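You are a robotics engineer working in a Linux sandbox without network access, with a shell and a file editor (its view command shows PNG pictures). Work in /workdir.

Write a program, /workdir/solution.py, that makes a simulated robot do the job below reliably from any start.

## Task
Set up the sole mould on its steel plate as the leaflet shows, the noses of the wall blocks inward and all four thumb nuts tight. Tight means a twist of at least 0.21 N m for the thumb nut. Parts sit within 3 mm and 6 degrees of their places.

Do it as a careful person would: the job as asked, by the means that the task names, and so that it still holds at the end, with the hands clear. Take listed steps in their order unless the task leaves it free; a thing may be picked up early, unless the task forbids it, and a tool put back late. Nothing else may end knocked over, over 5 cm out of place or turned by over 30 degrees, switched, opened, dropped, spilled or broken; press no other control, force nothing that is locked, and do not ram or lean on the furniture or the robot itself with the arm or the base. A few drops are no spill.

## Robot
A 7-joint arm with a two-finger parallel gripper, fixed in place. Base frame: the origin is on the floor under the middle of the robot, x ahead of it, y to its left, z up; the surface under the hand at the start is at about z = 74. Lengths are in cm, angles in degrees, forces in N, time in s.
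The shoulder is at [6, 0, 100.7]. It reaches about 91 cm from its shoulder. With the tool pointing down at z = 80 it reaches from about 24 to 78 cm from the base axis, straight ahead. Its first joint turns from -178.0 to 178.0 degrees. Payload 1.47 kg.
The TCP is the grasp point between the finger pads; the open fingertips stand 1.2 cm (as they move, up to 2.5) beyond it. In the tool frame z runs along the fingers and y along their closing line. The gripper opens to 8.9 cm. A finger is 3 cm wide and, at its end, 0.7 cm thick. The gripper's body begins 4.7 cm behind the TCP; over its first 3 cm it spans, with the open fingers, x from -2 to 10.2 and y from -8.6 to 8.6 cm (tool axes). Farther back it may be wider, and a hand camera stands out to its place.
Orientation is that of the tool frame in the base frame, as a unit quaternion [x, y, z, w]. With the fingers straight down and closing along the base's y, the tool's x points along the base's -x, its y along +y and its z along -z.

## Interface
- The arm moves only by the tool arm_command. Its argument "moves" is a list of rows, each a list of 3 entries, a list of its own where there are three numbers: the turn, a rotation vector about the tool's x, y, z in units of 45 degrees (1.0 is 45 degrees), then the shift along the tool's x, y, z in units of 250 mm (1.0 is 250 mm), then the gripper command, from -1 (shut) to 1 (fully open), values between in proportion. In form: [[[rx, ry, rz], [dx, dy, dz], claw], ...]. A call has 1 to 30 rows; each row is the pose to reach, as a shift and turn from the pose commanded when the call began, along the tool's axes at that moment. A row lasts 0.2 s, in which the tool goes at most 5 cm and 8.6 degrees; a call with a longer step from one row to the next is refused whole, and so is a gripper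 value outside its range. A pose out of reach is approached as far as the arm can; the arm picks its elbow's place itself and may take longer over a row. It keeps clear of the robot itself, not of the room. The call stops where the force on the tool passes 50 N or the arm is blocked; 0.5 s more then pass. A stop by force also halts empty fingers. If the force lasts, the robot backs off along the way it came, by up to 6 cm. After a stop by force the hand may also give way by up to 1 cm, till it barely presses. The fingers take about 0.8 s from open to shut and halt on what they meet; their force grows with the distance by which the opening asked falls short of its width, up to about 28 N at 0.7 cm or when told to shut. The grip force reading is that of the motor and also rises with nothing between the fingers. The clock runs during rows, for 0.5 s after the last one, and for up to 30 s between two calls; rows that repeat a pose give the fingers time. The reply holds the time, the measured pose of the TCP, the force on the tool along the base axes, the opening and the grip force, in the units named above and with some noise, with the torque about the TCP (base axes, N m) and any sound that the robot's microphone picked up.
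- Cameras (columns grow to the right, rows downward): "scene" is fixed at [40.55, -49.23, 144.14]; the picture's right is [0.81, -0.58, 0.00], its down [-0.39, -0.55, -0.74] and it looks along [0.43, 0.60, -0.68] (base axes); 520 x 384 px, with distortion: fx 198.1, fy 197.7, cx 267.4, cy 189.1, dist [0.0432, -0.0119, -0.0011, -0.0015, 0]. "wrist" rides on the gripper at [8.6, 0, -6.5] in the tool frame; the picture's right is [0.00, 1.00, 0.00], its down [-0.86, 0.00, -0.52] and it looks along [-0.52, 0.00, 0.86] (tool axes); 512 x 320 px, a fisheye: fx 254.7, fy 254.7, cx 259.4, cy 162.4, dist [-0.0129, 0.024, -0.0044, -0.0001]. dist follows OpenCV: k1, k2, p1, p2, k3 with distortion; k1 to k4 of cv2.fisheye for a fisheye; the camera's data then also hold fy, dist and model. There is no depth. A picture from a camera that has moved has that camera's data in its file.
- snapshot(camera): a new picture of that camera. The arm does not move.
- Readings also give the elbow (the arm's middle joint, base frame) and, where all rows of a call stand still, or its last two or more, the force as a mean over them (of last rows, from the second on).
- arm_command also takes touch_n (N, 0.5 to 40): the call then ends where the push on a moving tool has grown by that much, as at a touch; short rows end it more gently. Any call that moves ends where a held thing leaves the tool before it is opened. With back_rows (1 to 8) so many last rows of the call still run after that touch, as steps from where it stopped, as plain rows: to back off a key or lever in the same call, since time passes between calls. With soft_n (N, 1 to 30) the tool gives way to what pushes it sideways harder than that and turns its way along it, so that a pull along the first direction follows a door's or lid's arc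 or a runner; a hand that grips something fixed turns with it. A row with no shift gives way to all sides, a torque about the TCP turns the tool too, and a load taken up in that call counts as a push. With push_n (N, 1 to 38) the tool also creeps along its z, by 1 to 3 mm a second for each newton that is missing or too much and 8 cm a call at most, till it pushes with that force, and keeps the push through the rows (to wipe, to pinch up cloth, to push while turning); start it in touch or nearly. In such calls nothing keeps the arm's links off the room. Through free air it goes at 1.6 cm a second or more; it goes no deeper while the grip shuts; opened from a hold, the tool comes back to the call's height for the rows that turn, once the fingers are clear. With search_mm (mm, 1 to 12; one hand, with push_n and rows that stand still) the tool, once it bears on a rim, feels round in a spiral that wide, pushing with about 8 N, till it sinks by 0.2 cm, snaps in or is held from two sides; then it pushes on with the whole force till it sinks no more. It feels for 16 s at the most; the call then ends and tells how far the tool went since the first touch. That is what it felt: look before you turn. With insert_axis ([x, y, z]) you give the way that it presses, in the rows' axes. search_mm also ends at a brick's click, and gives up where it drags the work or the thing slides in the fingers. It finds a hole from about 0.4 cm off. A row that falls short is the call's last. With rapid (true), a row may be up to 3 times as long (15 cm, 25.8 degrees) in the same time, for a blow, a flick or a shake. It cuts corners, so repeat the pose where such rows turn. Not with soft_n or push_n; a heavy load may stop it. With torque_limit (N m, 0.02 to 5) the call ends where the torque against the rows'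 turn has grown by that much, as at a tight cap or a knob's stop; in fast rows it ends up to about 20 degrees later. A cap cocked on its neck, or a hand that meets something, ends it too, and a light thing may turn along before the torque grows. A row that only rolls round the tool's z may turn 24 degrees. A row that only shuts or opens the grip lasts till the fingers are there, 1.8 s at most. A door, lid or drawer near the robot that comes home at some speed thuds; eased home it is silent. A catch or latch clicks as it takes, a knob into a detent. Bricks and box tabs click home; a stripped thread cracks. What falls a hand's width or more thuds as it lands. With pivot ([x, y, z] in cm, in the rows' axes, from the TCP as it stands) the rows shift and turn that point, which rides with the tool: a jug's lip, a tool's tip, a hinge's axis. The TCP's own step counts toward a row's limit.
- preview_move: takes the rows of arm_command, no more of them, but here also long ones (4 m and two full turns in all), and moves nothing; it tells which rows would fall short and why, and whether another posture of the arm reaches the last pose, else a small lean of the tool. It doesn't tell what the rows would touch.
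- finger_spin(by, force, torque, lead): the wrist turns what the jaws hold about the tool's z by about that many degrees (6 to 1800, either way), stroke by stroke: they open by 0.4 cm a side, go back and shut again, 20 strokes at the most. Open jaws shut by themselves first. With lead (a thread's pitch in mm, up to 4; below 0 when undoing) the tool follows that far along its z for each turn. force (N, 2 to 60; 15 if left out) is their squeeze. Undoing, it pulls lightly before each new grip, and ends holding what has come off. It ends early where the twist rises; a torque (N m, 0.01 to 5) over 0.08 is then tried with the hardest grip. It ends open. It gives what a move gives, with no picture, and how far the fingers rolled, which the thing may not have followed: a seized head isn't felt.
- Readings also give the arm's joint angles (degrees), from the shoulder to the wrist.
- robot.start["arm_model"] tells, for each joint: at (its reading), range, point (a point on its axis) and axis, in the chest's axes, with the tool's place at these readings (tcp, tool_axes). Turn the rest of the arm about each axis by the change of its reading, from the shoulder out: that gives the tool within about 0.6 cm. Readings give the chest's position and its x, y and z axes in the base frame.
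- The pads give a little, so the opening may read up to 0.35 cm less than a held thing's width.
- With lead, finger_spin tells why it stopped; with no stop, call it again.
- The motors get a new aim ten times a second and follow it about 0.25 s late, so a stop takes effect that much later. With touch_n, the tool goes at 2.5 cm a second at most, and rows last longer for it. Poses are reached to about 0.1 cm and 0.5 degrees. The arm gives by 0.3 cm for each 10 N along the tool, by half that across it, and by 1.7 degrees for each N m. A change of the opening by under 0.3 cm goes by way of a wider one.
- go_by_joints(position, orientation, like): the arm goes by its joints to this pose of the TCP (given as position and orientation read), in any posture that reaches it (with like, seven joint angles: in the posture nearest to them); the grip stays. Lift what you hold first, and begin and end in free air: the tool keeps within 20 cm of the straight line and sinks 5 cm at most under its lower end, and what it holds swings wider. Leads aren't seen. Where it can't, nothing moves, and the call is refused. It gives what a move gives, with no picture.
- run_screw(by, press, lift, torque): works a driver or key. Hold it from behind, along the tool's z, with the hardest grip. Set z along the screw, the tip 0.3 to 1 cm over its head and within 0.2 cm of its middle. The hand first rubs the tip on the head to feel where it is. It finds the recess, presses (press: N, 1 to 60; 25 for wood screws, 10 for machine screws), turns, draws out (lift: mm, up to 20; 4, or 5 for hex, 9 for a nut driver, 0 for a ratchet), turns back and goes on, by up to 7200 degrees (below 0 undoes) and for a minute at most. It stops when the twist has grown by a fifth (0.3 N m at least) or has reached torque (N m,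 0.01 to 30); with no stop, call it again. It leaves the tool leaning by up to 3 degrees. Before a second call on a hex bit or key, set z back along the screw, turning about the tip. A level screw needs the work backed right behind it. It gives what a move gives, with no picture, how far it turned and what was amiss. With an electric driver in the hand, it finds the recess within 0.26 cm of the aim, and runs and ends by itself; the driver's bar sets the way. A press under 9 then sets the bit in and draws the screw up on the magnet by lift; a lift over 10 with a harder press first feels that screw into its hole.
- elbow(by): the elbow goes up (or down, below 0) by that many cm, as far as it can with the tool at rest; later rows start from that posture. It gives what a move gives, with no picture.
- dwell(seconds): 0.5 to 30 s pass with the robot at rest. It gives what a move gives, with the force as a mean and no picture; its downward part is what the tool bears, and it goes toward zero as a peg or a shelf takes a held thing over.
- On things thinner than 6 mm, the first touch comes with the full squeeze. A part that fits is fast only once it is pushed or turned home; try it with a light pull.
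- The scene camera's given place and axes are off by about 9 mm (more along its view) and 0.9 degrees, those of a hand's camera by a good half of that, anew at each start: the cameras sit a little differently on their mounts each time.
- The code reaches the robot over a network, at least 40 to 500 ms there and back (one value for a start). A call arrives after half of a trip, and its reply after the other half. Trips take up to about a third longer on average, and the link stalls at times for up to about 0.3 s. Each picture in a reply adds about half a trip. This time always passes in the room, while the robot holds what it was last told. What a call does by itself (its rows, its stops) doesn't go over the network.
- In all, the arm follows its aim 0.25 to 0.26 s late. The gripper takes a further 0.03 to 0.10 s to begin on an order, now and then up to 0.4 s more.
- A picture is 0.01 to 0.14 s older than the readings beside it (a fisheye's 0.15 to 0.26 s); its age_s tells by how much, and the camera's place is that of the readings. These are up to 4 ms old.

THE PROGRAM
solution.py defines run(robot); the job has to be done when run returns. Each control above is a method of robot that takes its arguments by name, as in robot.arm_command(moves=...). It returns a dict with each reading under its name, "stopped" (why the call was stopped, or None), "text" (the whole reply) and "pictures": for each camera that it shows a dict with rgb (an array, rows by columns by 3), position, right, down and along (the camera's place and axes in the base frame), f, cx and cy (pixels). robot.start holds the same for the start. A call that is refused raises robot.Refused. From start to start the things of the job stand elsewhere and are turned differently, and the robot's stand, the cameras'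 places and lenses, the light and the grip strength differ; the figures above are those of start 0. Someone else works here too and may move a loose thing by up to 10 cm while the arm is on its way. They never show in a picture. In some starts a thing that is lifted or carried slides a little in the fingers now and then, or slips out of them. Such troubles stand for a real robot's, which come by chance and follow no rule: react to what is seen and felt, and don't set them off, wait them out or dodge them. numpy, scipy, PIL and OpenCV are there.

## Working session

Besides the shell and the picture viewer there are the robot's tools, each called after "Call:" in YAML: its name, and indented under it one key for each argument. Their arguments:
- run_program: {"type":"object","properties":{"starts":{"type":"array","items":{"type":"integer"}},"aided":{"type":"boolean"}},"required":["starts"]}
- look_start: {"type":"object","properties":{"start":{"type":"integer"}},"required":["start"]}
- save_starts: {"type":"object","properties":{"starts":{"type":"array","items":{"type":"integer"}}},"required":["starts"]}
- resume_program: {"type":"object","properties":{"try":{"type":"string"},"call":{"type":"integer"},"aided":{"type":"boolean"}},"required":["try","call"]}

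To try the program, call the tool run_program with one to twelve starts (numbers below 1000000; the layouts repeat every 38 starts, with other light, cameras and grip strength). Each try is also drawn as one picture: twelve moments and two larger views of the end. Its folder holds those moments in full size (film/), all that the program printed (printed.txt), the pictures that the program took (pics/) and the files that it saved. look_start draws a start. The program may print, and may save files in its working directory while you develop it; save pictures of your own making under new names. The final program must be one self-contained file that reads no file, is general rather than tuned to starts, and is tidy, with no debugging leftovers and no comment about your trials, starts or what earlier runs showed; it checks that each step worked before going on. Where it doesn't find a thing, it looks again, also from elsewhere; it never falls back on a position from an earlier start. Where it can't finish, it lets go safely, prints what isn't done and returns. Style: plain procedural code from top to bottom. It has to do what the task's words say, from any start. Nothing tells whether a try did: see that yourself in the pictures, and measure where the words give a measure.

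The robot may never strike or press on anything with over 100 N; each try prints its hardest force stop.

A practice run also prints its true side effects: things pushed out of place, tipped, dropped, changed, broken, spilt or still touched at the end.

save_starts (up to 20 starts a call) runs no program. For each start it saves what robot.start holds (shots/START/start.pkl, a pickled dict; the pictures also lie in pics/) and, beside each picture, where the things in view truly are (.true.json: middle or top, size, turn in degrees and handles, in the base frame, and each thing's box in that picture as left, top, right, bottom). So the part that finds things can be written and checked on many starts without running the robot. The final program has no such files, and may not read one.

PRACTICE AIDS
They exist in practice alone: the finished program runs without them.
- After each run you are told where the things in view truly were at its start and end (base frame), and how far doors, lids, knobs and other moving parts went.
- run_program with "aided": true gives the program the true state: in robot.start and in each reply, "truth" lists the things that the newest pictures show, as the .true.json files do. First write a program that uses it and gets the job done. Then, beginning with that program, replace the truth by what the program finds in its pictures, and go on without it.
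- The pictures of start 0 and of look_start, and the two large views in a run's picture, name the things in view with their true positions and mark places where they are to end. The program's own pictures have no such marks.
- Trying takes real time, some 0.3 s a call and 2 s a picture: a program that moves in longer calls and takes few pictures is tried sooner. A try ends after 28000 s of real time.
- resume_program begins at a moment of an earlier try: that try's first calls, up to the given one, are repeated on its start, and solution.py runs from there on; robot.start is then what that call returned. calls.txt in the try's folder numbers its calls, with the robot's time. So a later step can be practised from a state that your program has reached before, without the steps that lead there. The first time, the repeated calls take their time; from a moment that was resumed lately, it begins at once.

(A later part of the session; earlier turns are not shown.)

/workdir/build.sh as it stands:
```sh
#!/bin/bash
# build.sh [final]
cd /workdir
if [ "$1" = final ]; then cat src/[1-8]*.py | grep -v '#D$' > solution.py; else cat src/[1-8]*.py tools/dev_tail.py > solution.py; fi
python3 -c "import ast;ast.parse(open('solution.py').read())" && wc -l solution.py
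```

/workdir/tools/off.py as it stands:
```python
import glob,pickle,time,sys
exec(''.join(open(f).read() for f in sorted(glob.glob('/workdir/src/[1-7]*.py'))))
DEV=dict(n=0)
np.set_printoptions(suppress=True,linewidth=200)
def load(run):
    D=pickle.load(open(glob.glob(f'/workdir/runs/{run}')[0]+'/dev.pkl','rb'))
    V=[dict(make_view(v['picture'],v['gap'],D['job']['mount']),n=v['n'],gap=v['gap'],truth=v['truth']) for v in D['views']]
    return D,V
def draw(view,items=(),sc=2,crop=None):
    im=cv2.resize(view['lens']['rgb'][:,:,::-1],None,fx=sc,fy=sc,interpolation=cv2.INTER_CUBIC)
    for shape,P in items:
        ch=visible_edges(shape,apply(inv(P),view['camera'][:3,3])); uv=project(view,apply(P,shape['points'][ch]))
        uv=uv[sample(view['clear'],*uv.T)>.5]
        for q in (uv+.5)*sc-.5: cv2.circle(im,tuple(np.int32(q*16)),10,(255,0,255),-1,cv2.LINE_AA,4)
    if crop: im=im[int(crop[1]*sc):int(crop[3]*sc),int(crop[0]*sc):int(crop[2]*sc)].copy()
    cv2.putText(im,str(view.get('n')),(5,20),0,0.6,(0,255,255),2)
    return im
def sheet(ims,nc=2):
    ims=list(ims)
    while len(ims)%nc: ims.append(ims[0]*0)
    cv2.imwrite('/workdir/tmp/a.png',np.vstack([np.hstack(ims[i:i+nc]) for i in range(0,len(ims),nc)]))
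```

```bash
cd /workdir && cat src/6_handling.py src/7_steps.py
```

```text
# ---------------------------------------------------------------- choosing a grasp

MOST_LEAN = 42
MOST_LEAN_TO_CAMERA = 34
# Holds for a nut that stands on its rim or lies on its head: x and z between the fingertips, lean and cost.
TURNING_HOLDS = [(-0.3, 1.1, 60, 4), (-0.5, 1.0, 78, 7), (-0.44, 1.2, 118, 15), (-0.94, 0.2, 138, 4), (-0.83, 0.88, 156, 11),
                 (0, 1.05, 174, 9)]
ARM_GIVE = 0.03


def obstacles(job, without=None):
    """Points on the plate and on all known things but one."""
    top = np.mgrid[-17:17.1:0.5, -10:10.1:0.5, 0:1].reshape(3, -1).T
    return np.vstack([apply(job['plate'], np.vstack([top, PLATE['points']]))]
                     + [body_points(part) for part in known_things(job) if part is not without])


def stays_above(tool, gap, z):
    """Whether the fingertips stay just above this height, and the rest of the hand well above it."""
    lowest = [apply(tool, corners_of(low * [1, 0, 1] - high * [0, 1, 0], high))[:, 2].min() for low, high in hand_boxes(gap)]
    return lowest[0] > z + 0.1 and min(lowest[2:]) > z + 1.5


def between_tips(shape, x, y, yaw, lean, tips, short):
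    """For a grip that leans about its closing line and falls short: the frame between the fingertips, the width
    gripped, and the angle at which the fingers meet the part's sides."""
    sine = np.sin(np.radians(lean))
    frame = pose(x, y, 0, yaw) @ twist([short * np.sign(lean) - 1.4 * sine, 0, tips + 1.5 * abs(sine), 0, lean, 0])
    local = apply(inv(frame), shape['points'])
    within = (np.abs(local[:, 0]) < 1.5) & (np.abs(local[:, 1]) < 3.9) & (local[:, 2] > 0)
    if not within.any():
        return frame, 0, 90
    across, facing = local[within, 1], shape['outward'][within] @ frame[:2, 1]
    square = min(facing[across > across.max() - 0.1].max(), -facing[across < across.min() + 0.1].min())
    return frame @ pose(y=(across.min() + across.max()) / 2) @ DOWN, np.ptp(across), np.degrees(np.arccos(min(square, 1)))


def leeway(shape, shut, width):
    """The shifts, sideways and back, by which a hold may be moved and still grip the part's full width."""
    local = apply(inv(shut), shape['points'])
    sides = [local[np.abs(local[:, 1] - side * width / 2) < 0.05] for side in (1, -1)]
    return [(aside, back) for aside, back in product((0, 0.9, -0.9), (0, 0.3, 0.6, 0.9, 1.3))
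            if aside == back == 0 or all(np.any((np.abs(side[:, 0] - aside) < 1.2) & (side[:, 2] < tip_length(width) - back - 0.3))
                                         for side in sides)]


@cache
def holds_of(name):
    """The ways to hold a part. With a direct one it can be put in its place; a skew one turns it as the fingers shut."""
    kind, holds = KINDS[name], []
    for grip, flip, lean, short, skew in product(kind['grips'], (0, 180), range(-30, 91, 6), (0, 1.2), (0, 18, -18)):
        if (short or skew) and not (kind['period'] and 24 <= abs(lean) <= MOST_LEAN) or abs(lean) > MOST_LEAN and not kind['period']:
            continue
        direct = abs(lean) <= 12 and grip == kind['grips'][0] if kind['period'] else lean == 0
        tips = kind['tips'] if direct else min(kind['tips'], 0.4)
        (shut, width, wedge), (coming, wide, _), (leaving, _, _) = (
            between_tips(kind['shape'], *grip[:2], grip[2] + flip + turn, angle, tips, short)
            for turn, angle in [(0, lean), (skew, lean), (0, np.clip(lean, -MOST_LEAN, MOST_LEAN))])
        tcp = pose(z=-tip_length(width))
        if 1 < width and wide < 7.6 and (direct or wedge < 52) and stays_above(leaving @ tcp, width, 0):
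            cost = abs(lean) / 4 if direct else abs(lean) / 15 + max(0, abs(lean) - MOST_LEAN) / 5 + wedge / 15
            cost += 1.5 * short + abs(skew) / 4 + 0.5 * norm(grip[:2]) * (not direct)
            holds.append(dict(hold=coming @ tcp, shut=shut @ tcp, width=width, wide=wide, direct=direct, cost=cost, lean=lean))
            holds[-1]['key'] = (grip, flip, lean, short, skew)  #D
    radius, height = kind['shape']['radius'], kind['shape']['height']
    frames = [(twist([x, 0, z, 0, lean, 0]), 2 * radius, cost) for x, z, lean, cost in TURNING_HOLDS if name == 'thumb nut']
    frames += [(twist([0, 0.9, height / 2, 90, 0, 0]), height, 14)] * int(radius < 4)
    for (frame, width, cost), yaw, flip in product(frames, range(0, 360, 15), (0, 180)):
        hold = pose(yaw=yaw) @ frame @ DOWN @ pose(z=-tip_length(width), yaw=flip)
        holds.append(dict(hold=hold, shut=hold, width=width, wide=width, direct=False, cost=cost, lean=90))
        holds[-1]['key'] = (yaw, flip, cost)  #D
    return [dict(way, leeway=leeway(kind['shape'], way['shut'], way['width'])) for way in holds]


def strain(job, tool, limit):
    """A cost for the arm's posture at this tool pose and for its nearness to tall things; infinite out of reach."""
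    if tool[2, 2] > -np.cos(np.radians(MOST_LEAN + 3)) or not LEAST_SPAN < span(tool) < limit + 0.001:
        return np.inf
    roll = abs(to_polar(tool)[3])
    if roll > 166 - 0.6 * tilt_of(tool) or wrist_bend(tool) < 13 + 0.25 * tilt_of(tool):
        return np.inf
    return (roll / 150) ** 4 + 0.3 * max(0, span(tool) - EASY_SPAN) + 3 * max(0, 3 - clearance(tool, 6, job['tall']))


def same_places(kind, place):
    """All poses that are this place for a part of this kind."""
    return [place @ pose(yaw=yaw) for yaw in range(0, 360, kind['period'] or 45)]


def feasible_holds(job, part):
    """The holds that the arm can take on a part as it lies, with their costs so far; some take it as turned over."""
    upright, bench = part['pose'][2, 2] > 0.9999, bench_frame(job)[2, 3]
    poses = [part['pose']] + [turned_over(part)['pose']] * (part['name'] not in ONE_SIDED)
    holds = []
    for lying, way in product(poses, holds_of(part['name'])):
        tool = lying @ way['hold']
        cost = way['cost'] + strain(job, tool, FULL_SPAN - 0.1) + 10 * abs(tool[2, 1])
        if cost == np.inf:
            continue
        cost += sum(8 * ramp(abs(tool[:3, 1] @ tried[:3, 1]), 0.7, 1) + tool[:3, 0] @ tried[:3, 0] for tried in part['failed'])
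        for aside, back in way['leeway'][:1 if upright else None]:
            shift = pose(aside, 0, -back)
            if stays_above(tool @ shift, way['width'], bench):
                holds.append(dict(way, lying=lying, hold=way['hold'] @ shift, shut=way['shut'] @ shift,
                                  direct=way['direct'] and upright, cost=cost + 5 * abs(aside) + 4 * back))
    return holds


def plan_grasps(job, part, place):
    """Ways to grip a part, each with a cost. Those with a target take it to its place, the others only set it aside."""
    around = obstacles(job, part)
    around = around[norm(around[:, :2] - part['pose'][:2, 3], axis=1) < 20]
    around = around[around[:, 2] > body_points(part)[:, 2].min() - 1]
    plans = []
    for way in feasible_holds(job, part):
        hold, wide = way['hold'], way['wide']
        room, spare = max((min(0.5, clearance(way['lying'] @ hold, wide + spare, around)), spare) for spare in (1.8, 1.4, 1.0))
        cost = way['cost'] + 30 * (0.5 - room) + 2 * (1.8 - spare)
        plan = dict(way, part=part, opening=min(FULL_GAP, wide + spare), target=None, cost=cost + 12)
        for target in same_places(KINDS[part['name']], place) if way['direct'] else []:
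            tool = leaned_into_reach(target @ hold, target[:3, 3], FULL_SPAN)
            total = cost + strain(job, tool, FULL_SPAN) + 2 * norm(untwist(inv(tool) @ target @ hold)[3:])
            total -= 2 * min(6, max(0, radius_of(target[:3, 3]) - 70.5) * 2.2)
            if total < plan['cost']:
                plan.update(target=target, cost=total)
        plans.append(plan)
    return plans


def free_spot(job, part, hold, place):
    """A pose on the bench, in easy reach, to which this hold can bring a part and from which it can be fitted."""
    kind, frame = KINDS[part['name']], bench_frame(job)
    around = KDTree(np.vstack([obstacles(job, part), job['tall']])[:, :2])
    fitting = [way['hold'] for way in holds_of(part['name']) if way['direct'] and way['lean'] == 0][:2]
    fitting = [other for other in fitting
               if any(abs(to_polar(target @ other)[3]) < 160 for target in same_places(kind, place))]
    rim = kind['shape']['points'][::7]
    spots = [frame @ pose(x, y) for x in np.arange(-50, 50.1, 2.5) for y in np.arange(-30, 15.1, 2.5)]
    spots = [spot for spot in spots if 42 < radius_of(spot[:3, 3]) < 67
             and cv2.pointPolygonTest(job['ground'], spot[:2, 3].tolist(), True) > 2]
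    room = min(kind['shape']['radius'], 6) + 4
    spots.sort(key=lambda spot: 8 * max(0, room - around.query(spot[:2, 3])[0]) + norm((spot - part['pose'])[:2, 3]))
    poses = [spot @ pose(yaw=yaw) for spot in spots[:40] for yaw in range(0, 360, 15)]
    return min(poses, key=lambda spot: strain(job, spot @ hold, EASY_SPAN)
               + min(strain(job, spot @ other, EASY_SPAN) for other in fitting)
               + abs(to_polar(spot @ hold)[4]) / 15 + 3 * max(0, 3.5 - around.query(apply(spot, rim)[:, :2])[0].min())
               + norm((spot - part['pose'])[:2, 3]) / 15)


# ---------------------------------------------------------------- picking up and setting down

def measure(job, part, slack):
    """Fit a lying part anew in a fresh picture; tells whether it lies as was thought."""
    kind, view, starts = KINDS[part['name']], look(job), [part['pose']]
    if part['name'] == 'thumb nut' and part['pose'][2, 2] > 0.9999:
        starts.append(turned_over(part)['pose'])
    fits = [fit([view], kind['shape'], start, [slack, slack, 0, 0, 0, 8 * slack * bool(kind['period'])],
                pose(*start[:3, 3]), (6, 4, 3, 2, 1.5)) for start in starts]
    placed, support = fits[0]
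    print('   measure', untwist(inv(part['pose']) @ placed)[[0, 1, 5]].round(2), [round(float(f[1]), 2) for f in fits], DEV['n'], true_offset(part['name'], placed))  #D
    if support < max(0.45, fits[-1][1] - 0.1):
        return len(part['failed']) >= 2
    part['pose'] = placed
    return True


def backed_off(tool, distance):
    """The tool pose moved as nearly upward as the way between its fingers allows."""
    way = np.array([0, 0, 1]) - tool[2, 1] * tool[:3, 1]
    return raised(pose(*distance * way / norm(way)) @ tool, 0)


def pick_up(job, plan):
    """Grip a part as planned; tells whether it is held."""
    part = plan['part']
    kind = KINDS[part['name']]
    part['pose'], job['opening'] = plan['lying'], plan['opening']
    go(job, backed_off(part['pose'] @ plan['hold'], 10))
    if not measure(job, part, 0.6):
        return False
    above = np.ptp(body_points(part)[:, 2]) + 1.0
    straight(job, backed_off(part['pose'] @ plan['hold'], above), step=2.5)
    if not measure(job, part, 0.3):
        return False
    goal = part['pose'] @ plan['hold']
    settle(job, backed_off(goal, above), 0.12)
    straight(job, goal, step=0.5, touch_n=5)
    print('   at grasp', untwist(inv(goal) @ job['tool']).round(2), job['reading']['stopped'])  #D
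    there = job['tool'][2, 3] < goal[2, 3] + 0.3 if job['reading']['stopped'] else settle(job, goal, 0.1)
    if not there or not max(1, plan['width'] - (0.7 if plan['direct'] else 1.3)) < set_opening(job, 0)['finger_gap'] < plan['wide'] + 0.6:
        print('   NO GRIP', there, job['reading']['finger_gap'], round(plan['width'], 2))  #D
        set_opening(job, plan['opening'])
        straight(job, backed_off(job['tool'], above))
        return False
    held = inv(job['tool']) @ goal @ inv(plan['shut'])
    held[1, 3] = inv(plan['shut'])[1, 3]
    view = look(job)
    seen, support = fit([view], kind['shape'], view['tool'] @ held, [0.2, 0.2, 0, 0, 0, 3 * bool(kind['period'])])
    job['held'] = inv(view['tool']) @ seen
    print('   held', untwist(job['held'] @ plan['shut']).round(2), round(support, 2), DEV['n'], job['reading']['finger_gap'], round(plan['width'], 2), true_offset(part['name'], seen, view['tool']))  #D
    return True


def measure_held(job, part):
    """See whether the held part has slid or swung in the fingers; tells whether it can still be put in its place."""
    shape, view = SHAPES[part['name']], look(job)
    _, support = fit([view], shape, view['tool'] @ job['held'], [0.02, 0, 0, 0, 0, 0], view['tool'], (1.5,))
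    fits = [fit([view], shape, view['tool'] @ twist([0, 0, z, 0, pitch, 0]) @ job['held'], [0.02, 0.02, 0.3, 0.3, 3, 0.5],
                view['tool'], (6, 4, 3, 2, 1.5))
            for z, pitch in [(0, 0), (0.4, 0), (0.8, 0), (0, 10), (0, -10)]]
    slid, better = max(fits, key=lambda result: result[1])
    change = untwist(inv(view['tool']) @ slid @ inv(job['held']))
    print('   hold', round(support, 2), change[[2, 4]].round(2), round(better, 2), DEV['n'], job['reading']['finger_gap'], true_offset(part['name'], view['tool'] @ job['held'], view['tool']))  #D
    if better > support + 0.2 and (abs(change[2]) > 0.17 or abs(change[4]) > 4):
        job['held'] = inv(view['tool']) @ slid
        return better > 0.55 and abs(change[4]) < 6
    return support > 0.3 or better > 0.4


def tool_for(job, target):
    """The tool pose that puts the held part at the target."""
    return leaned_into_reach(target @ inv(job['held']), target[:3, 3], FULL_SPAN + 0.2)


def height_over(job, target):
    return (job['tool'] @ job['held'])[2, 3] - target[2, 3]


def carry(job, part, target):
    """Bring the held part to a pose in free air: just over the parts on the bench, and over the studs near the plate."""
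    def lift(tool):
        points = apply(tool @ job['held'], SHAPES[part['name']]['points'][::9])
        return max(0, job['plate'][2, 3] + np.interp(beside_plate(job, points).min(), (4, 10), (6.2, 3)) - points[:, 2].min())

    go(job, tool_for(job, target), lift)


def let_go(job, width):
    job['held'] = None
    set_opening(job, min(FULL_GAP, width + 1.0))
    straight(job, raised(job['tool'], 7), step=2.5)


def set_aside(job, part, place):
    """Set the held part down in easy reach, as nearly upright as this hold lets it lie."""
    fingers = job['held'][2, :3]
    axis = np.cross(fingers, [0, 0, -1])
    axis /= norm(axis) + 1e-9
    lean = 0 if abs(job['held'][1, 2]) > 0.7 else MOST_LEAN if job['held'][0, 2] > 0 else MOST_LEAN_TO_CAMERA
    tip = max(0, np.degrees(np.arccos(-fingers[2].clip(-1, 1))) - lean)
    turned = twist([0, 0, 0, *axis * (tip if tip < 109 else 180)])
    tipped = pose(z=-body_points(dict(part, pose=turned))[:, 2].min()) @ turned
    resting = free_spot(job, part, tipped @ inv(job['held']), place) @ tipped
    carry(job, part, pose(z=3.5) @ resting)
    measure_held(job, part)
    settle(job, tool_for(job, pose(z=3) @ resting), 0.15)
    straight(job, tool_for(job, pose(z=-0.6) @ resting), step=0.4, touch_n=4)
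    print('   set down', untwist(inv(resting) @ job['tool'] @ job['held']).round(2), round(tip), to_polar(job['tool']).round(), DEV['n'])  #D
    part.update(pose=resting @ inv(tipped), failed=[])
    let_go(job, job['reading']['finger_gap'] + 0.4)
    if tip > 10:
        find_again(job, part)


def lower_into(job, part, target):
    """Lower the held part onto its pins or stud, feeling for them if need be; tells whether it is down."""
    kind = KINDS[part['name']]
    entry, rest = kind['entry'], kind.get('rests_at', 0)
    carry(job, part, pose(z=entry + 1.2) @ target)
    for _ in range(3):
        if not measure_held(job, part):
            return False
        settle(job, tool_for(job, pose(z=entry + 0.2) @ target))
        print('   hover', untwist(inv(target) @ job['tool'] @ job['held']).round(2))  #D
        straight(job, tool_for(job, pose(z=rest - 0.3) @ target), step=0.2, soft_n=1.5, touch_n=5 if rest else 12)
        print('   down', untwist(inv(target) @ job['tool'] @ job['held']).round(2), job['reading']['wrist_force'], DEV['n'])  #D
        if height_over(job, target) > rest + 0.25:
            push = command(job, [job['tool']] * 3, push_n=8 if rest else 12, search_mm=4)['wrist_force'][2]
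            print('   search', untwist(inv(target) @ job['tool'] @ job['held']).round(2), job['reading']['wrist_force'], DEV['n'], (job['reading']['stopped'] or '')[:120])  #D
            if push > 3:
                straight(job, pose(z=ARM_GIVE * (push - 2)) @ job['tool'])
        if height_over(job, target) < rest + 0.25:
            return True
        straight(job, raised(job['tool'], entry + 1.2 - height_over(job, target)), step=0.5)
    return False


# ---------------------------------------------------------------- the job

NUT_TORQUE = 0.30
PITCH = 0.125


def spin(job, by, **options):
    """Turn the nut between the fingers along its thread; gives how far that takes it down, and whether it is tight."""
    reply = note(job, job['robot'].finger_spin(by=by, lead=10 * PITCH * float(np.sign(by)), **options))
    job['opening'] = reply['finger_gap']
    print('   spin', DEV['n'], reply['finger_gap'], extra(reply))  #D
    return PITCH * np.copysign(reply['fingers rolled'], by) / 360, 'twist' in (reply['stopped'] or '')


def tighten(job, target):
    """Spin the held nut down its stud, backing off if it binds early; tells whether it got tight."""
    held, job['held'] = job['held'], None
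    height = KINDS['thumb nut']['rests_at']
    for _ in range(6):
        sunk, tight = spin(job, 1800, torque=NUT_TORQUE)
        height -= sunk
        print('   spun', untwist(inv(target) @ job['tool'] @ held).round(2), round(height, 2))  #D
        if tight and height < 0.45:
            return True
        if tight:
            height -= spin(job, -540)[0]
        straight(job, pose(z=target[2, 3] + max(0, height) - (job['tool'] @ held)[2, 3]) @ job['tool'])
    return False


def is_at(name, seen, place):
    """Whether a part of this name, seen at this pose, sits in this place."""
    turns = [norm(untwist(inv(target) @ seen)[3:]) for target in same_places(KINDS[name], place)]
    shift = seen[:3, 3] - place[:3, 3]
    return norm(shift[:2]) < 0.3 and abs(shift[2]) < 0.3 and (min(turns) if KINDS[name]['period'] else tilt_of(seen)) < 6


def sits_right(job, name, target):
    """Whether a part of this name shows at its place, at the first look or from the sides."""
    kind, views = KINDS[name], []
    for roll in (None, 60, -60):
        views.append(look(job) if roll is None else look_at(job, target[:3, 3], 22, roll, 10))
        seen, support = fit(views, kind['shape'], target, [0.2, 0.2, 0.2, 3, 3, 2 * bool(kind['period'])], top_only=True)
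        print('   placed', untwist(inv(target) @ seen).round(2), round(support, 2), DEV['n'], true_offset(name, target))  #D
        if support > 0.55 and is_at(name, seen, target):
            return True
    return False


def bring(job, plan, place):
    """Pick a part up and put it in its place, or set it aside for a better grip; tells whether it is in its place."""
    part, target = plan['part'], plan['target']
    if not pick_up(job, plan):
        part['failed'].append(part['pose'] @ plan['hold'])
        find_again(job, part)
        return False
    if target is None or not lower_into(job, part, target):
        set_aside(job, part, place)
        return False
    is_nut = part['name'] == 'thumb nut'
    fast = not is_nut or tighten(job, target)
    part['pose'] = target
    let_go(job, plan['width'])
    if fast and sits_right(job, part['name'], target):
        return True
    find_again(job, part)
    if is_nut and any(norm((other['pose'] - target)[:2, 3]) < 0.7 for other in job['loose']):
        raise GiveUp('a thumb nut is on its stud but does not get tight on the cover')
    return False


def look_for_dropped(job, part):
    """Look for the part that has left the fingers, a little way back along the hand's path."""
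    lost = (job['tool'] @ job['held'])[:3, 3]
    print('   SLIPPED', apply(inv(job['plate']), lost).round(1), DEV['n'], job['reading']['stopped'])  #D
    back = part['pose'][:3, 3] - lost
    part['pose'] = pose(*lost + back * 6 / max(6, norm(back)))
    let_go(job, job['reading']['finger_gap'])
    find_again(job, part)


def fit_part(job, name, place):
    """Get a part of this name into its place, however often that takes; gives the part."""
    shifts = [8, -8]
    for _ in range(20):
        parts = [part for part in job['loose'] if part['name'] == name]
        for part in parts:
            if name != 'thumb nut' and is_at(name, part['pose'], place):
                return part
        in_the_way = [part for part in parts if beside_plate(job, part['pose'][:3, 3]) < 1]
        plans = [plan for part in in_the_way or parts for plan in plan_grasps(job, part, place)]
        if shifts and (is_missing(job, name) or not plans):
            search_bench(job, name, shifts.pop())
            continue
        if not plans:
            raise GiveUp(f'the {name} cannot be gripped where it lies' if parts else f'no {name} was found')
        plan = min(plans, key=lambda plan: plan['cost'] + norm((plan['part']['pose'] - place)[:2, 3]) / 30)
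        print(name, plan['part']['pose'][:3, 3].round(1), 'r', radius_of(plan['part']['pose'][:3, 3]).round(1), 'tilt', round(tilt_of(plan['part']['pose'])), plan['key'], round(plan['cost'], 1), 'direct' if plan['target'] is not None else 'fetch', DEV['n'])  #D
        try:
            if bring(job, plan, place):
                return plan['part']
        except Slipped:
            look_for_dropped(job, plan['part'])
    raise GiveUp(f'the {name} does not go into its place')


def withdraw(job):
    """Put down whatever is still held, and raise the hand clear."""
    if job['held'] is not None:
        job['held'] = None
        straight(job, pose(z=BENCH_Z - job['tool'][2, 3]) @ job['tool'], step=0.5, touch_n=4)
        let_go(job, job['reading']['finger_gap'])
    straight(job, raised(job['tool'], empty_hand_lift(job['tool']) + 5), step=3)


def run(robot):
    job = dict(robot=robot, mount=np.eye(4), opening=FULL_GAP, inner=np.inf, held=None, loose=[], placed=[], rests=[],
               tall=np.zeros((0, 3)))
    job['to do'] = [(name, place) for name, kind in KINDS.items() for place in kind['places']]
    DEV['J'] = job  #D
    note(job, robot.start)
    try:
        map_bench(job)
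        while job['to do']:
            name, place = job['to do'][0]
            checkpoint(job)  #D
            part = fit_part(job, name, job['plate'] @ place)
            job['loose'] = [other for other in job['loose'] if other is not part]
            job['placed'].append(part)
            job['to do'].pop(0)
        print('The mould is set up and its four thumb nuts are tight.')
    except Exception as trouble:
        traceback.print_exc(file=sys.stdout)  #D
        print(f'Stopped: {trouble}. Not fitted: {", ".join(name for name, _ in job["to do"])}.')
    withdraw(job)
```

```bash
cd /workdir && cat tools/dev_tail.py tools/inject.py tools/dsum.py tools/log.py tools/pics.py; ls runs | tail -20
```

```text
import pickle, time, os, sys, traceback
np.set_printoptions(suppress=True, linewidth=200)
DEV = dict(views=[], truth={}, n=0, points={})
class Spy:
    def __init__(s, r): s.r = r; s.start = r.start; s.Refused = r.Refused; s.keep(r.start)
    def keep(s, reply):
        for t in reply.get('truth') or []:
            DEV['truth'][(t['name'], tuple(t['centre']))] = t
        if reply.get('truth'): DEV['last'] = reply['truth']
    def __getattr__(s, name):
        def call(**kw):
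            reply = getattr(s.r, name)(**kw); DEV['n'] += 1; s.keep(reply)
            DEV.setdefault('log', []).append((DEV['n'], name, {k: v for k, v in kw.items() if k != 'moves'}, len(kw.get('moves', [])), {k: v for k, v in reply.items() if k not in ('pictures', 'truth')}))
            if reply.get('stopped') and not ('as much as was asked' in reply['stopped'] or 'search_mm' in kw or name == 'finger_spin'): print('  #%d STOP' % DEV['n'], name, reply['stopped'][:200])
            if 'out of reach' in reply['text']: print('  #%d' % DEV['n'], extra(reply)[:170])
            if 'sound' in reply['text'] or 'heard' in reply['text']: print('  #%d' % DEV['n'], extra(reply)[:170])
            return reply
        return call
def extra(reply): return ' / '.join(l for l in reply['text'].split('\n') if not l.startswith(('t:', 'position', 'orientation', 'wrist_force', 'torque:', 'finger_gap', 'grasp_force', 'joint', 'elbow', 'chest')))
def plain(job): return pickle.loads(pickle.dumps({k: v for k, v in job.items() if k not in ('robot', 'reading')}))
def checkpoint(job): DEV['points'][DEV['n']] = plain(job)
def dump():
    DEV['job'] = plain(DEV.pop('J')); pickle.dump(DEV, open('dev.pkl', 'wb'))
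_look = look
def look(job):
    v = _look(job)
    DEV['views'].append(dict(n=DEV['n'], picture=v['lens'], gap=job['reading']['finger_gap'], mount=job['mount'], joints=job['reading']['joint angles'], truth=DEV.get('last'), held=job.get('held')))
    return v
_run = run
def run(robot):
    t = time.time()
    so = sys.stdout; sys.stdout = open('log.txt', 'w', buffering=1)
    try: _run(Spy(robot))
    except Exception as e:
        traceback.print_exc(file=sys.stdout); print('EXC', repr(e)[:200], file=so)
    finally: sys.stdout = so; dump(); print(open('log.txt').read().strip().split('\n')[-1][:200]); print('real %.0f s, cpu %.0f s, %d calls' % (time.time() - t, time.process_time(), DEV['n']))
def true_offset(name, placed, axes=None):
    c = apply(placed, [0, 0, KINDS[name]['shape']['height'] / 2])
    ts = [t for t in DEV.get('last') or [] if t['name'] == name]
    if not ts: return ''
    t = min(ts, key=lambda t: norm(t['centre'] - c)); d = np.array(t['centre']) - c
    if norm(d) > 12: return ''
    per = KINDS[name]['period'] or 1
    return 'TRUE %s yaw %.0f tilt %s' % ((d @ (placed if axes is None else axes)[:3, :3]).round(1), (t.get('yaw', 0) - yaw_of(placed) + 45) % 90 - 45 if per > 1 else 0, t.get('tilt'))
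_checkpoint = checkpoint
def checkpoint(job):
    _checkpoint(job)
    if len(job['to do']) <= DEV.get('leave', 0): raise SystemError('dev stop')

RND = np.random.default_rng(); DEV['t0'] = time.time(); DEV['drops'] = {}
_carry = carry
def carry(job, part, target):
    step = len(job['to do']); start = job['tool'] @ job['held']
    p = DEV.get('p_nut', 0.75) if part['name'] == 'thumb nut' else DEV.get('p_other', 0.3)
    if time.time() - DEV['t0'] > 3000: raise SystemError('dev time')
    if step in DEV['drops'] or beside_plate(job, target[:3, 3]) > 0: return _carry(job, part, target)
    DEV['drops'][step] = 0
    if RND.random() > p or time.time() - DEV['t0'] > 2500: return _carry(job, part, target)
    way = (target - start)[:3, 3] * [1, 1, 0]
    mid = pose(*way * RND.uniform(0, 0.9)) @ start
    mid = turned_about(mid[:3, 3], job['tool'][:3, 1] * RND.uniform(-30, 30) * min(1, 5 / KINDS[part['name']]['shape']['radius'])) @ mid
    pts = apply(mid, KINDS[part['name']]['shape']['points'])
    ahead = np.vstack([pts, pts + 8 * way / norm(way)])
    mid[2, 3] += job['plate'][2, 3] + np.interp(beside_plate(job, ahead).min(), (4, 10), (6.2, 3)) + RND.uniform(0, 1.5) - pts[:, 2].min()
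    _carry(job, part, mid)
    held, job['held'] = job['held'], None
    job['opening'] = min(FULL_GAP, job['reading']['finger_gap'] + 1)
    v = RND.uniform(1, 3.5) * way / norm(way)
    command(job, [raised(pose(*v * k) @ job['tool'], 0) for k in (1, 2, 3, 3)])
    job['held'] = held
    print('INJECT', part['name'], DEV['n'])
    raise Slipped
import sys,re,glob
for f in sorted(glob.glob(f'/workdir/runs/{sys.argv[1]}_*/log.txt')):
    print('##',f.split('/')[-2]); line=''
    for l in open(f):
        l=l.rstrip()
        if l.startswith('INJECT'): print(line); w=l.split(); line='%s@%s:'%(w[1][:3],w[-3])
        elif 'FOUND' in l:
            m=re.search(r'tilt (\d+) ([\d.]+) (\d+)(.*)',l); t=re.search(r'TRUE \[(.*?)\].*tilt (\d+)',l)
            line+=' [%s|%s'%(m[1],m[2])+(' T%s e%.1f]'%(t[2],sum(float(x)**2 for x in t[1].split())**.5) if t else ']')
        elif re.search(r' (fetch|direct) \d+$',l): m=re.search(r'([-\d.]+) (fetch|direct) (\d+)$',l); line+=' %s%s'%(m[2][0],m[1].split('.')[0])
        elif 'NO GRIP' in l: line+=' NOGRIP'
        elif 'set down' in l: line+=' set%s'%re.search(r'\] (\d+) \[',l)[1]
        elif l.startswith('UPRIGHT'): t=re.search(r'tilt (\d+)',l); line+=' OK%s'%(t[1] if t else '')
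        elif l.startswith(('FAILED','WOULD','FELL','Traceback')): line+=' '+l[:60]
        elif 'STOP' in l and 'left the tool' in l: line+=' SLIP'
        elif l.startswith('====='): line+=' //'
    print(line)
import pickle,sys,numpy as np
D=pickle.load(open(f'/workdir/runs/{sys.argv[1]}/dev.pkl','rb')); a,b=int(sys.argv[2]),int(sys.argv[3])
for n,name,kw,rows,r in D['log']:
    if a<=n<=b and name!='snapshot':
        print(n,name[:7],kw or '',rows,'t',r.get('t'),r.get('position'),'F',r.get('wrist_force'),'g',r.get('finger_gap'),'J',np.round(r.get('joint angles',[])).astype(int).tolist(), r['text'] if len(sys.argv)>4 else (r['stopped'] or ''))
exec(open('/workdir/tools/off.py').read())
D=pickle.load(open(f'/workdir/runs/{sys.argv[1]}/dev.pkl','rb')); ns=[int(a) for a in sys.argv[3:]]; sc=float(sys.argv[2])
ims=[]
for n in ns:
    v=min(D['views'],key=lambda v:abs(v['n']-n)); ims.append(draw(dict(lens=v['picture'],n=v['n']),sc=sc))
sheet(ims,min(len(ims),int(3/sc) or 1))
016_start16
016_start5
016_start8
016_start9
017_start40
017_start41
017_start45
017_start48
017_start49
018_start49
019_start48
020_start39
020_start42
020_start46
020_start51
021_start44
021_start47
021_start52
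021_start53
021_start55
```

View /workdir/start0/pics/000_scene.png

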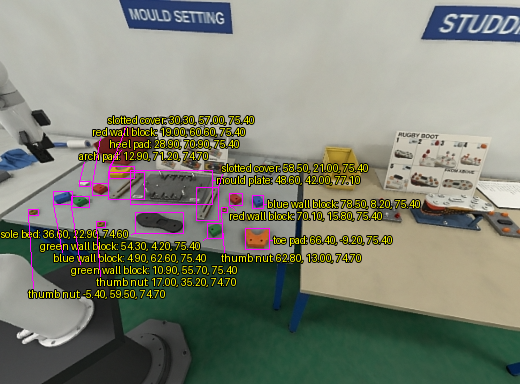

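```bash
cd /workdir && sleep 500; cat tmp/bench.out; ps aux | grep bench | head -3; ls runs/017_start40 runs/017_start40/film | head -40
```

```text
runs/017_start40:
calls.txt
dev.pkl
film
film.png
log.txt
pics
printed.txt
solution.py

runs/017_start40/film:
00_0s.png
01_39s.png
02_64s.png
03_131s.png
04_167s.png
05_246s.png
06_309s.png
07_431s.png
08_533s.png
09_779s.png
10_925s.png
11_1074s.png
```

```bash
cd /workdir && for i in $(seq 55); do if pgrep -f tmp/bench.py >/dev/null; then sleep 10; else break; fi; done; cat tmp/bench.out | cut -c1-200 | tail -70
```

```text
45 of 53 time 21.9 [('0_39_1062thu90', 'e19.6 dt42 s0.88'), ('0_39_579gre76', 'e19.5 dt22 s0.68'), ('0_39_933thu0', 'e19.2 dt61 s0.74'), ('1_44_801thu90', 'e0.9 dt0 s0.77'), ('1_47_324slo45', 'e10.7 d
```

```bash
cd /workdir && cat tmp/bench.out; ./build.sh && cat tools/inject.py >> solution.py && cp -r src src_022
```

```text
45 of 53 time 21.9 [('0_39_1062thu90', 'e19.6 dt42 s0.88'), ('0_39_579gre76', 'e19.5 dt22 s0.68'), ('0_39_933thu0', 'e19.2 dt61 s0.74'), ('1_44_801thu90', 'e0.9 dt0 s0.77'), ('1_47_324slo45', 'e10.7 dt29 s0.57'), ('1_47_361slo4', 'e8.7 dt67 s0.63'), ('1_53_531arc145', 'e0.5 dt22 s0.68'), ('1_53_772arc90', 'e0.8 dt19 s0.63')]
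1490 solution.py
```

Call:
run_program:
  starts: [77,79,81,83]
  aided: true

```text
start 77: the program ran to its end; ended at 2551 s after 830 calls; force stops 0; side effects: none; picture: runs/022_start77/film.png
truly, at the start (base frame, cm): mould plate middle [55.4, 39.1, 77.1], turned -55.0 degrees; sole bed middle [40.8, 22.6, 74.6], turned 147.0 degrees; arch pad middle [30.3, 34.0, 74.7], turned 29.0 degrees; heel pad middle [33.6, 66.6, 75.4], turned 61.0 degrees; toe pad middle [84.9, 22.0, 75.4], turned 76.0 degrees; red wall block middle [77.8, 10.4, 75.4], turned 143.0 degrees; blue wall block middle [54.4, 9.9, 75.4], turned 18.0 degrees; green wall block middle [64.2, 4.0, 75.4], turned -30.0 degrees; slotted cover middle [68.2, 19.9, 75.4], turned 47.0 degrees; red wall block middle [24.5, 57.0, 75.4], turned 122.0 degrees; blue wall block middle [26.7, 43.0, 75.4], turned 153.0 degrees; green wall block middle [16.9, 47.0, 75.4], turned -10.0 degrees; slotted cover middle [40.4, 55.7, 75.4], turned 44.0 degrees; thumb nut middle [15.3, 59.4, 74.7], turned -116.0 degrees; thumb nut middle [20.6, 67.8, 74.7], turned -143.0 degrees; thumb nut middle [75.5, -1.0, 74.7], turned 80.0 degrees
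truly, at the end (base frame, cm): mould plate middle [55.4, 39.1, 77.1], turned -55.0 degrees; sole bed middle [55.4, 39.2, 76.0], turned -55.0 degrees; arch pad middle [54.3, 40.7, 76.6], turned 125.0 degrees; heel pad middle [48.5, 48.7, 76.8], turned -54.0 degrees; toe pad middle [62.2, 29.5, 76.8], turned -55.0 degrees; red wall block middle [47.7, 39.3, 76.8], turned 126.0 degrees; blue wall block middle [60.3, 42.7, 76.8], turned -54.0 degrees; green wall block middle [63.3, 39.0, 76.8], turned -54.0 degrees; slotted cover middle [49.7, 35.2, 78.6], turned 125.0 degrees; red wall block middle [57.8, 46.5, 76.8], turned -55.0 degrees; blue wall block middle [50.4, 35.6, 76.8], turned 125.0 degrees; green wall block middle [52.7, 31.6, 76.8], turned -53.0 degrees; slotted cover middle [61.1, 43.3, 78.6], turned 125.0 degrees; thumb nut middle [44.6, 42.3, 79.8], turned 166.0 degrees; thumb nut middle [56.0, 50.3, 79.8], turned 145.0 degrees; thumb nut middle [66.2, 36.0, 79.8], turned 98.0 degrees
The mould is set up and its four thumb nuts are tight.
real 3213 s, cpu 719 s, 830 calls

start 79: the program ran to its end; ended at 2056 s after 702 calls; force stops 0; side effects: none; picture: runs/022_start79/film.png
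truly, at the start (base frame, cm): mould plate middle [50.6, 5.9, 77.1], turned -86.0 degrees; sole bed middle [33.1, 5.9, 74.6], turned 84.0 degrees; arch pad middle [27.4, 40.4, 74.7], turned -94.0 degrees; heel pad middle [50.7, 37.0, 75.4], turned -69.0 degrees; toe pad middle [73.0, -24.4, 75.4], turned -35.0 degrees; red wall block middle [35.3, -32.2, 75.4], turned 61.0 degrees; blue wall block middle [52.8, -34.5, 75.4], turned -110.0 degrees; green wall block middle [34.9, -13.9, 75.4], turned 8.0 degrees; slotted cover middle [40.8, -21.6, 75.4], turned 11.0 degrees; red wall block middle [45.8, 59.4, 75.4], turned 88.0 degrees; blue wall block middle [54.7, 49.8, 75.4], turned -60.0 degrees; green wall block middle [33.3, 23.7, 75.4], turned 50.0 degrees; slotted cover middle [51.8, 27.8, 75.4], turned 0.0 degrees; thumb nut middle [28.8, 34.8, 74.7], turned 93.0 degrees; thumb nut middle [38.8, 37.7, 74.7], turned 119.0 degrees; thumb nut middle [61.7, -38.4, 74.7], turned 72.0 degrees
truly, at the end (base frame, cm): mould plate middle [50.6, 5.9, 77.1], turned -86.0 degrees; sole bed middle [50.6, 6.0, 76.0], turned -87.0 degrees; arch pad middle [50.5, 7.7, 76.6], turned -87.0 degrees; heel pad middle [49.9, 17.6, 76.8], turned -84.0 degrees; toe pad middle [51.4, -5.7, 76.8], turned -87.0 degrees; red wall block middle [56.4, 11.0, 76.8], turned -86.0 degrees; blue wall block middle [56.6, 6.4, 76.8], turned -86.0 degrees; green wall block middle [57.4, 1.8, 76.8], turned -86.0 degrees; slotted cover middle [57.6, 6.5, 78.6], turned 93.0 degrees; red wall block middle [44.1, 10.2, 76.8], turned -86.0 degrees; blue wall block middle [44.6, 5.6, 76.8], turned 94.0 degrees; green wall block middle [44.4, 1.0, 76.8], turned 94.0 degrees; slotted cover middle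 [43.6, 5.6, 78.6], turned -86.0 degrees; thumb nut middle [43.0, 14.3, 79.8], turned 29.0 degrees; thumb nut middle [57.0, 15.2, 79.8], turned 44.0 degrees; thumb nut middle [44.2, -3.3, 79.8], turned 63.0 degrees
The mould is set up and its four thumb nuts are tight.
real 2795 s, cpu 580 s, 702 calls

start 81: the program ran to its end; ended at 2357 s after 806 calls; force stops 0; side effects: none; picture: runs/022_start81/film.png
truly, at the start (base frame, cm): mould plate middle [53.2, 44.6, 77.1], turned 125.0 degrees; sole bed middle [42.5, 28.7, 74.6], turned 136.0 degrees; arch pad middle [7.5, 73.7, 74.7], turned -86.0 degrees; heel pad middle [29.2, 72.4, 75.4], turned -138.0 degrees; toe pad middle [84.0, 27.2, 75.4], turned -138.0 degrees; red wall block middle [76.5, 6.6, 75.4], turned 21.0 degrees; blue wall block middle [67.2, -2.1, 75.4], turned 143.0 degrees; green wall block middle [65.0, 4.5, 75.4], turned -49.0 degrees; slotted cover middle [62.5, 18.7, 75.4], turned 47.0 degrees; red wall block middle [17.3, 60.0, 75.4], turned -115.0 degrees; blue wall block middle [12.9, 53.1, 75.4], turned 46.0 degrees; green wall block middle [6.0, 63.6, 75.4], turned 164.0 degrees; slotted cover middle [32.5, 59.7, 75.4], turned 45.0 degrees; thumb nut middle [33.1, 41.8, 74.7], turned -38.0 degrees; thumb nut middle [27.0, 45.1, 74.7], turned -35.0 degrees; thumb nut middle [59.9, 1.1, 74.7], turned 171.0 degrees
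truly, at the end (base frame, cm): mould plate middle [53.2, 44.6, 77.1], turned 125.0 degrees; sole bed middle [53.2, 44.6, 76.0], turned 125.0 degrees; arch pad middle [54.1, 43.1, 76.6], turned -55.0 degrees; heel pad middle [59.8, 34.9, 76.8], turned 124.0 degrees; toe pad middle [46.4, 54.3, 76.8], turned 125.0 degrees; red wall block middle [60.8, 44.3, 76.8], turned -56.0 degrees; blue wall block middle [58.1, 48.1, 76.8], turned -55.0 degrees; green wall block middle [55.9, 52.1, 76.8], turned -56.0 degrees; slotted cover middle [58.8, 48.6, 78.6], turned 125.0 degrees; red wall block middle [50.7, 37.3, 76.8], turned 125.0 degrees; blue wall block middle [48.1, 41.1, 76.8], turned -57.0 degrees; green wall block middle [45.1, 44.7, 76.8], turned 125.0 degrees; slotted cover middle [47.3, 40.7, 78.6], turned 125.0 degrees; thumb nut middle [52.4, 33.4, 79.8], turned -65.0 degrees; thumb nut middle [53.9, 55.8, 79.8], turned 19.0 degrees; thumb nut middle [63.9, 41.3, 79.8], turned -170.0 degrees
The mould is set up and its four thumb nuts are tight.
real 3065 s, cpu 581 s, 806 calls

start 83: the program ran to its end; ended at 2599 s after 837 calls; force stops 0; side effects: none; picture: runs/022_start83/film.png
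truly, at the start (base frame, cm): mould plate middle [52.5, -8.2, 77.1], turned -95.0 degrees; sole bed middle [29.9, -6.4, 74.6], turned 88.0 degrees; arch pad middle [28.1, 15.5, 74.7], turned 77.0 degrees; heel pad middle [56.9, 43.6, 75.4], turned -137.0 degrees; toe pad middle [52.7, -48.2, 75.4], turned -53.0 degrees; red wall block middle [30.8, -48.9, 75.4], turned -50.0 degrees; blue wall block middle [41.9, -52.3, 75.4], turned -93.0 degrees; green wall block middle [63.4, -38.9, 75.4], turned -144.0 degrees; slotted cover middle [48.5, -29.9, 75.4], turned 0.0 degrees; red wall block middle [37.6, 18.4, 75.4], turned -46.0 degrees; blue wall block middle [38.2, 26.9, 75.4], turned 35.0 degrees; green wall block middle [27.6, 40.4, 75.4], turned 105.0 degrees; slotted cover middle [54.6, 18.7, 75.4], turned -29.0 degrees; thumb nut middle [39.3, 43.3, 74.7], turned -7.0 degrees; thumb nut middle [37.7, 11.8, 74.7], turned 178.0 degrees; thumb nut middle [30.1, -25.6, 74.7], turned 173.0 degrees
truly, at the end (base frame, cm): mould plate middle [52.5, -8.2, 77.1], turned -95.0 degrees; sole bed middle [52.5, -8.3, 76.0], turned -95.0 degrees; arch pad middle [52.6, -6.5, 76.6], turned -95.0 degrees; heel pad middle [53.4, 3.5, 76.8], turned -94.0 degrees; toe pad middle [51.4, -20.0, 76.8], turned -95.0 degrees; red wall block middle [46.8, -3.2, 76.8], turned 86.0 degrees; blue wall block middle [46.4, -7.7, 76.8], turned 85.0 degrees; green wall block middle [45.6, -12.3, 76.8], turned 86.0 degrees; slotted cover middle [59.4, -8.9, 78.6], turned -95.0 degrees; red wall block middle [59.0, -4.2, 76.8], turned -95.0 degrees; blue wall block middle [58.5, -8.8, 76.8], turned -94.0 degrees; green wall block middle [58.5, -13.3, 76.8], turned -96.0 degrees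; slotted cover middle [45.6, -7.7, 78.6], turned -95.0 degrees; thumb nut middle [39.3, 43.3, 74.7], turned -7.0 degrees; thumb nut middle [60.2, 0.0, 79.8], turned 138.0 degrees; thumb nut middle [58.7, -17.6, 79.8], turned -170.0 degrees
Stopped: dev time. Not fitted: thumb nut, thumb nut.
real 3106 s, cpu 1086 s, 837 calls
```

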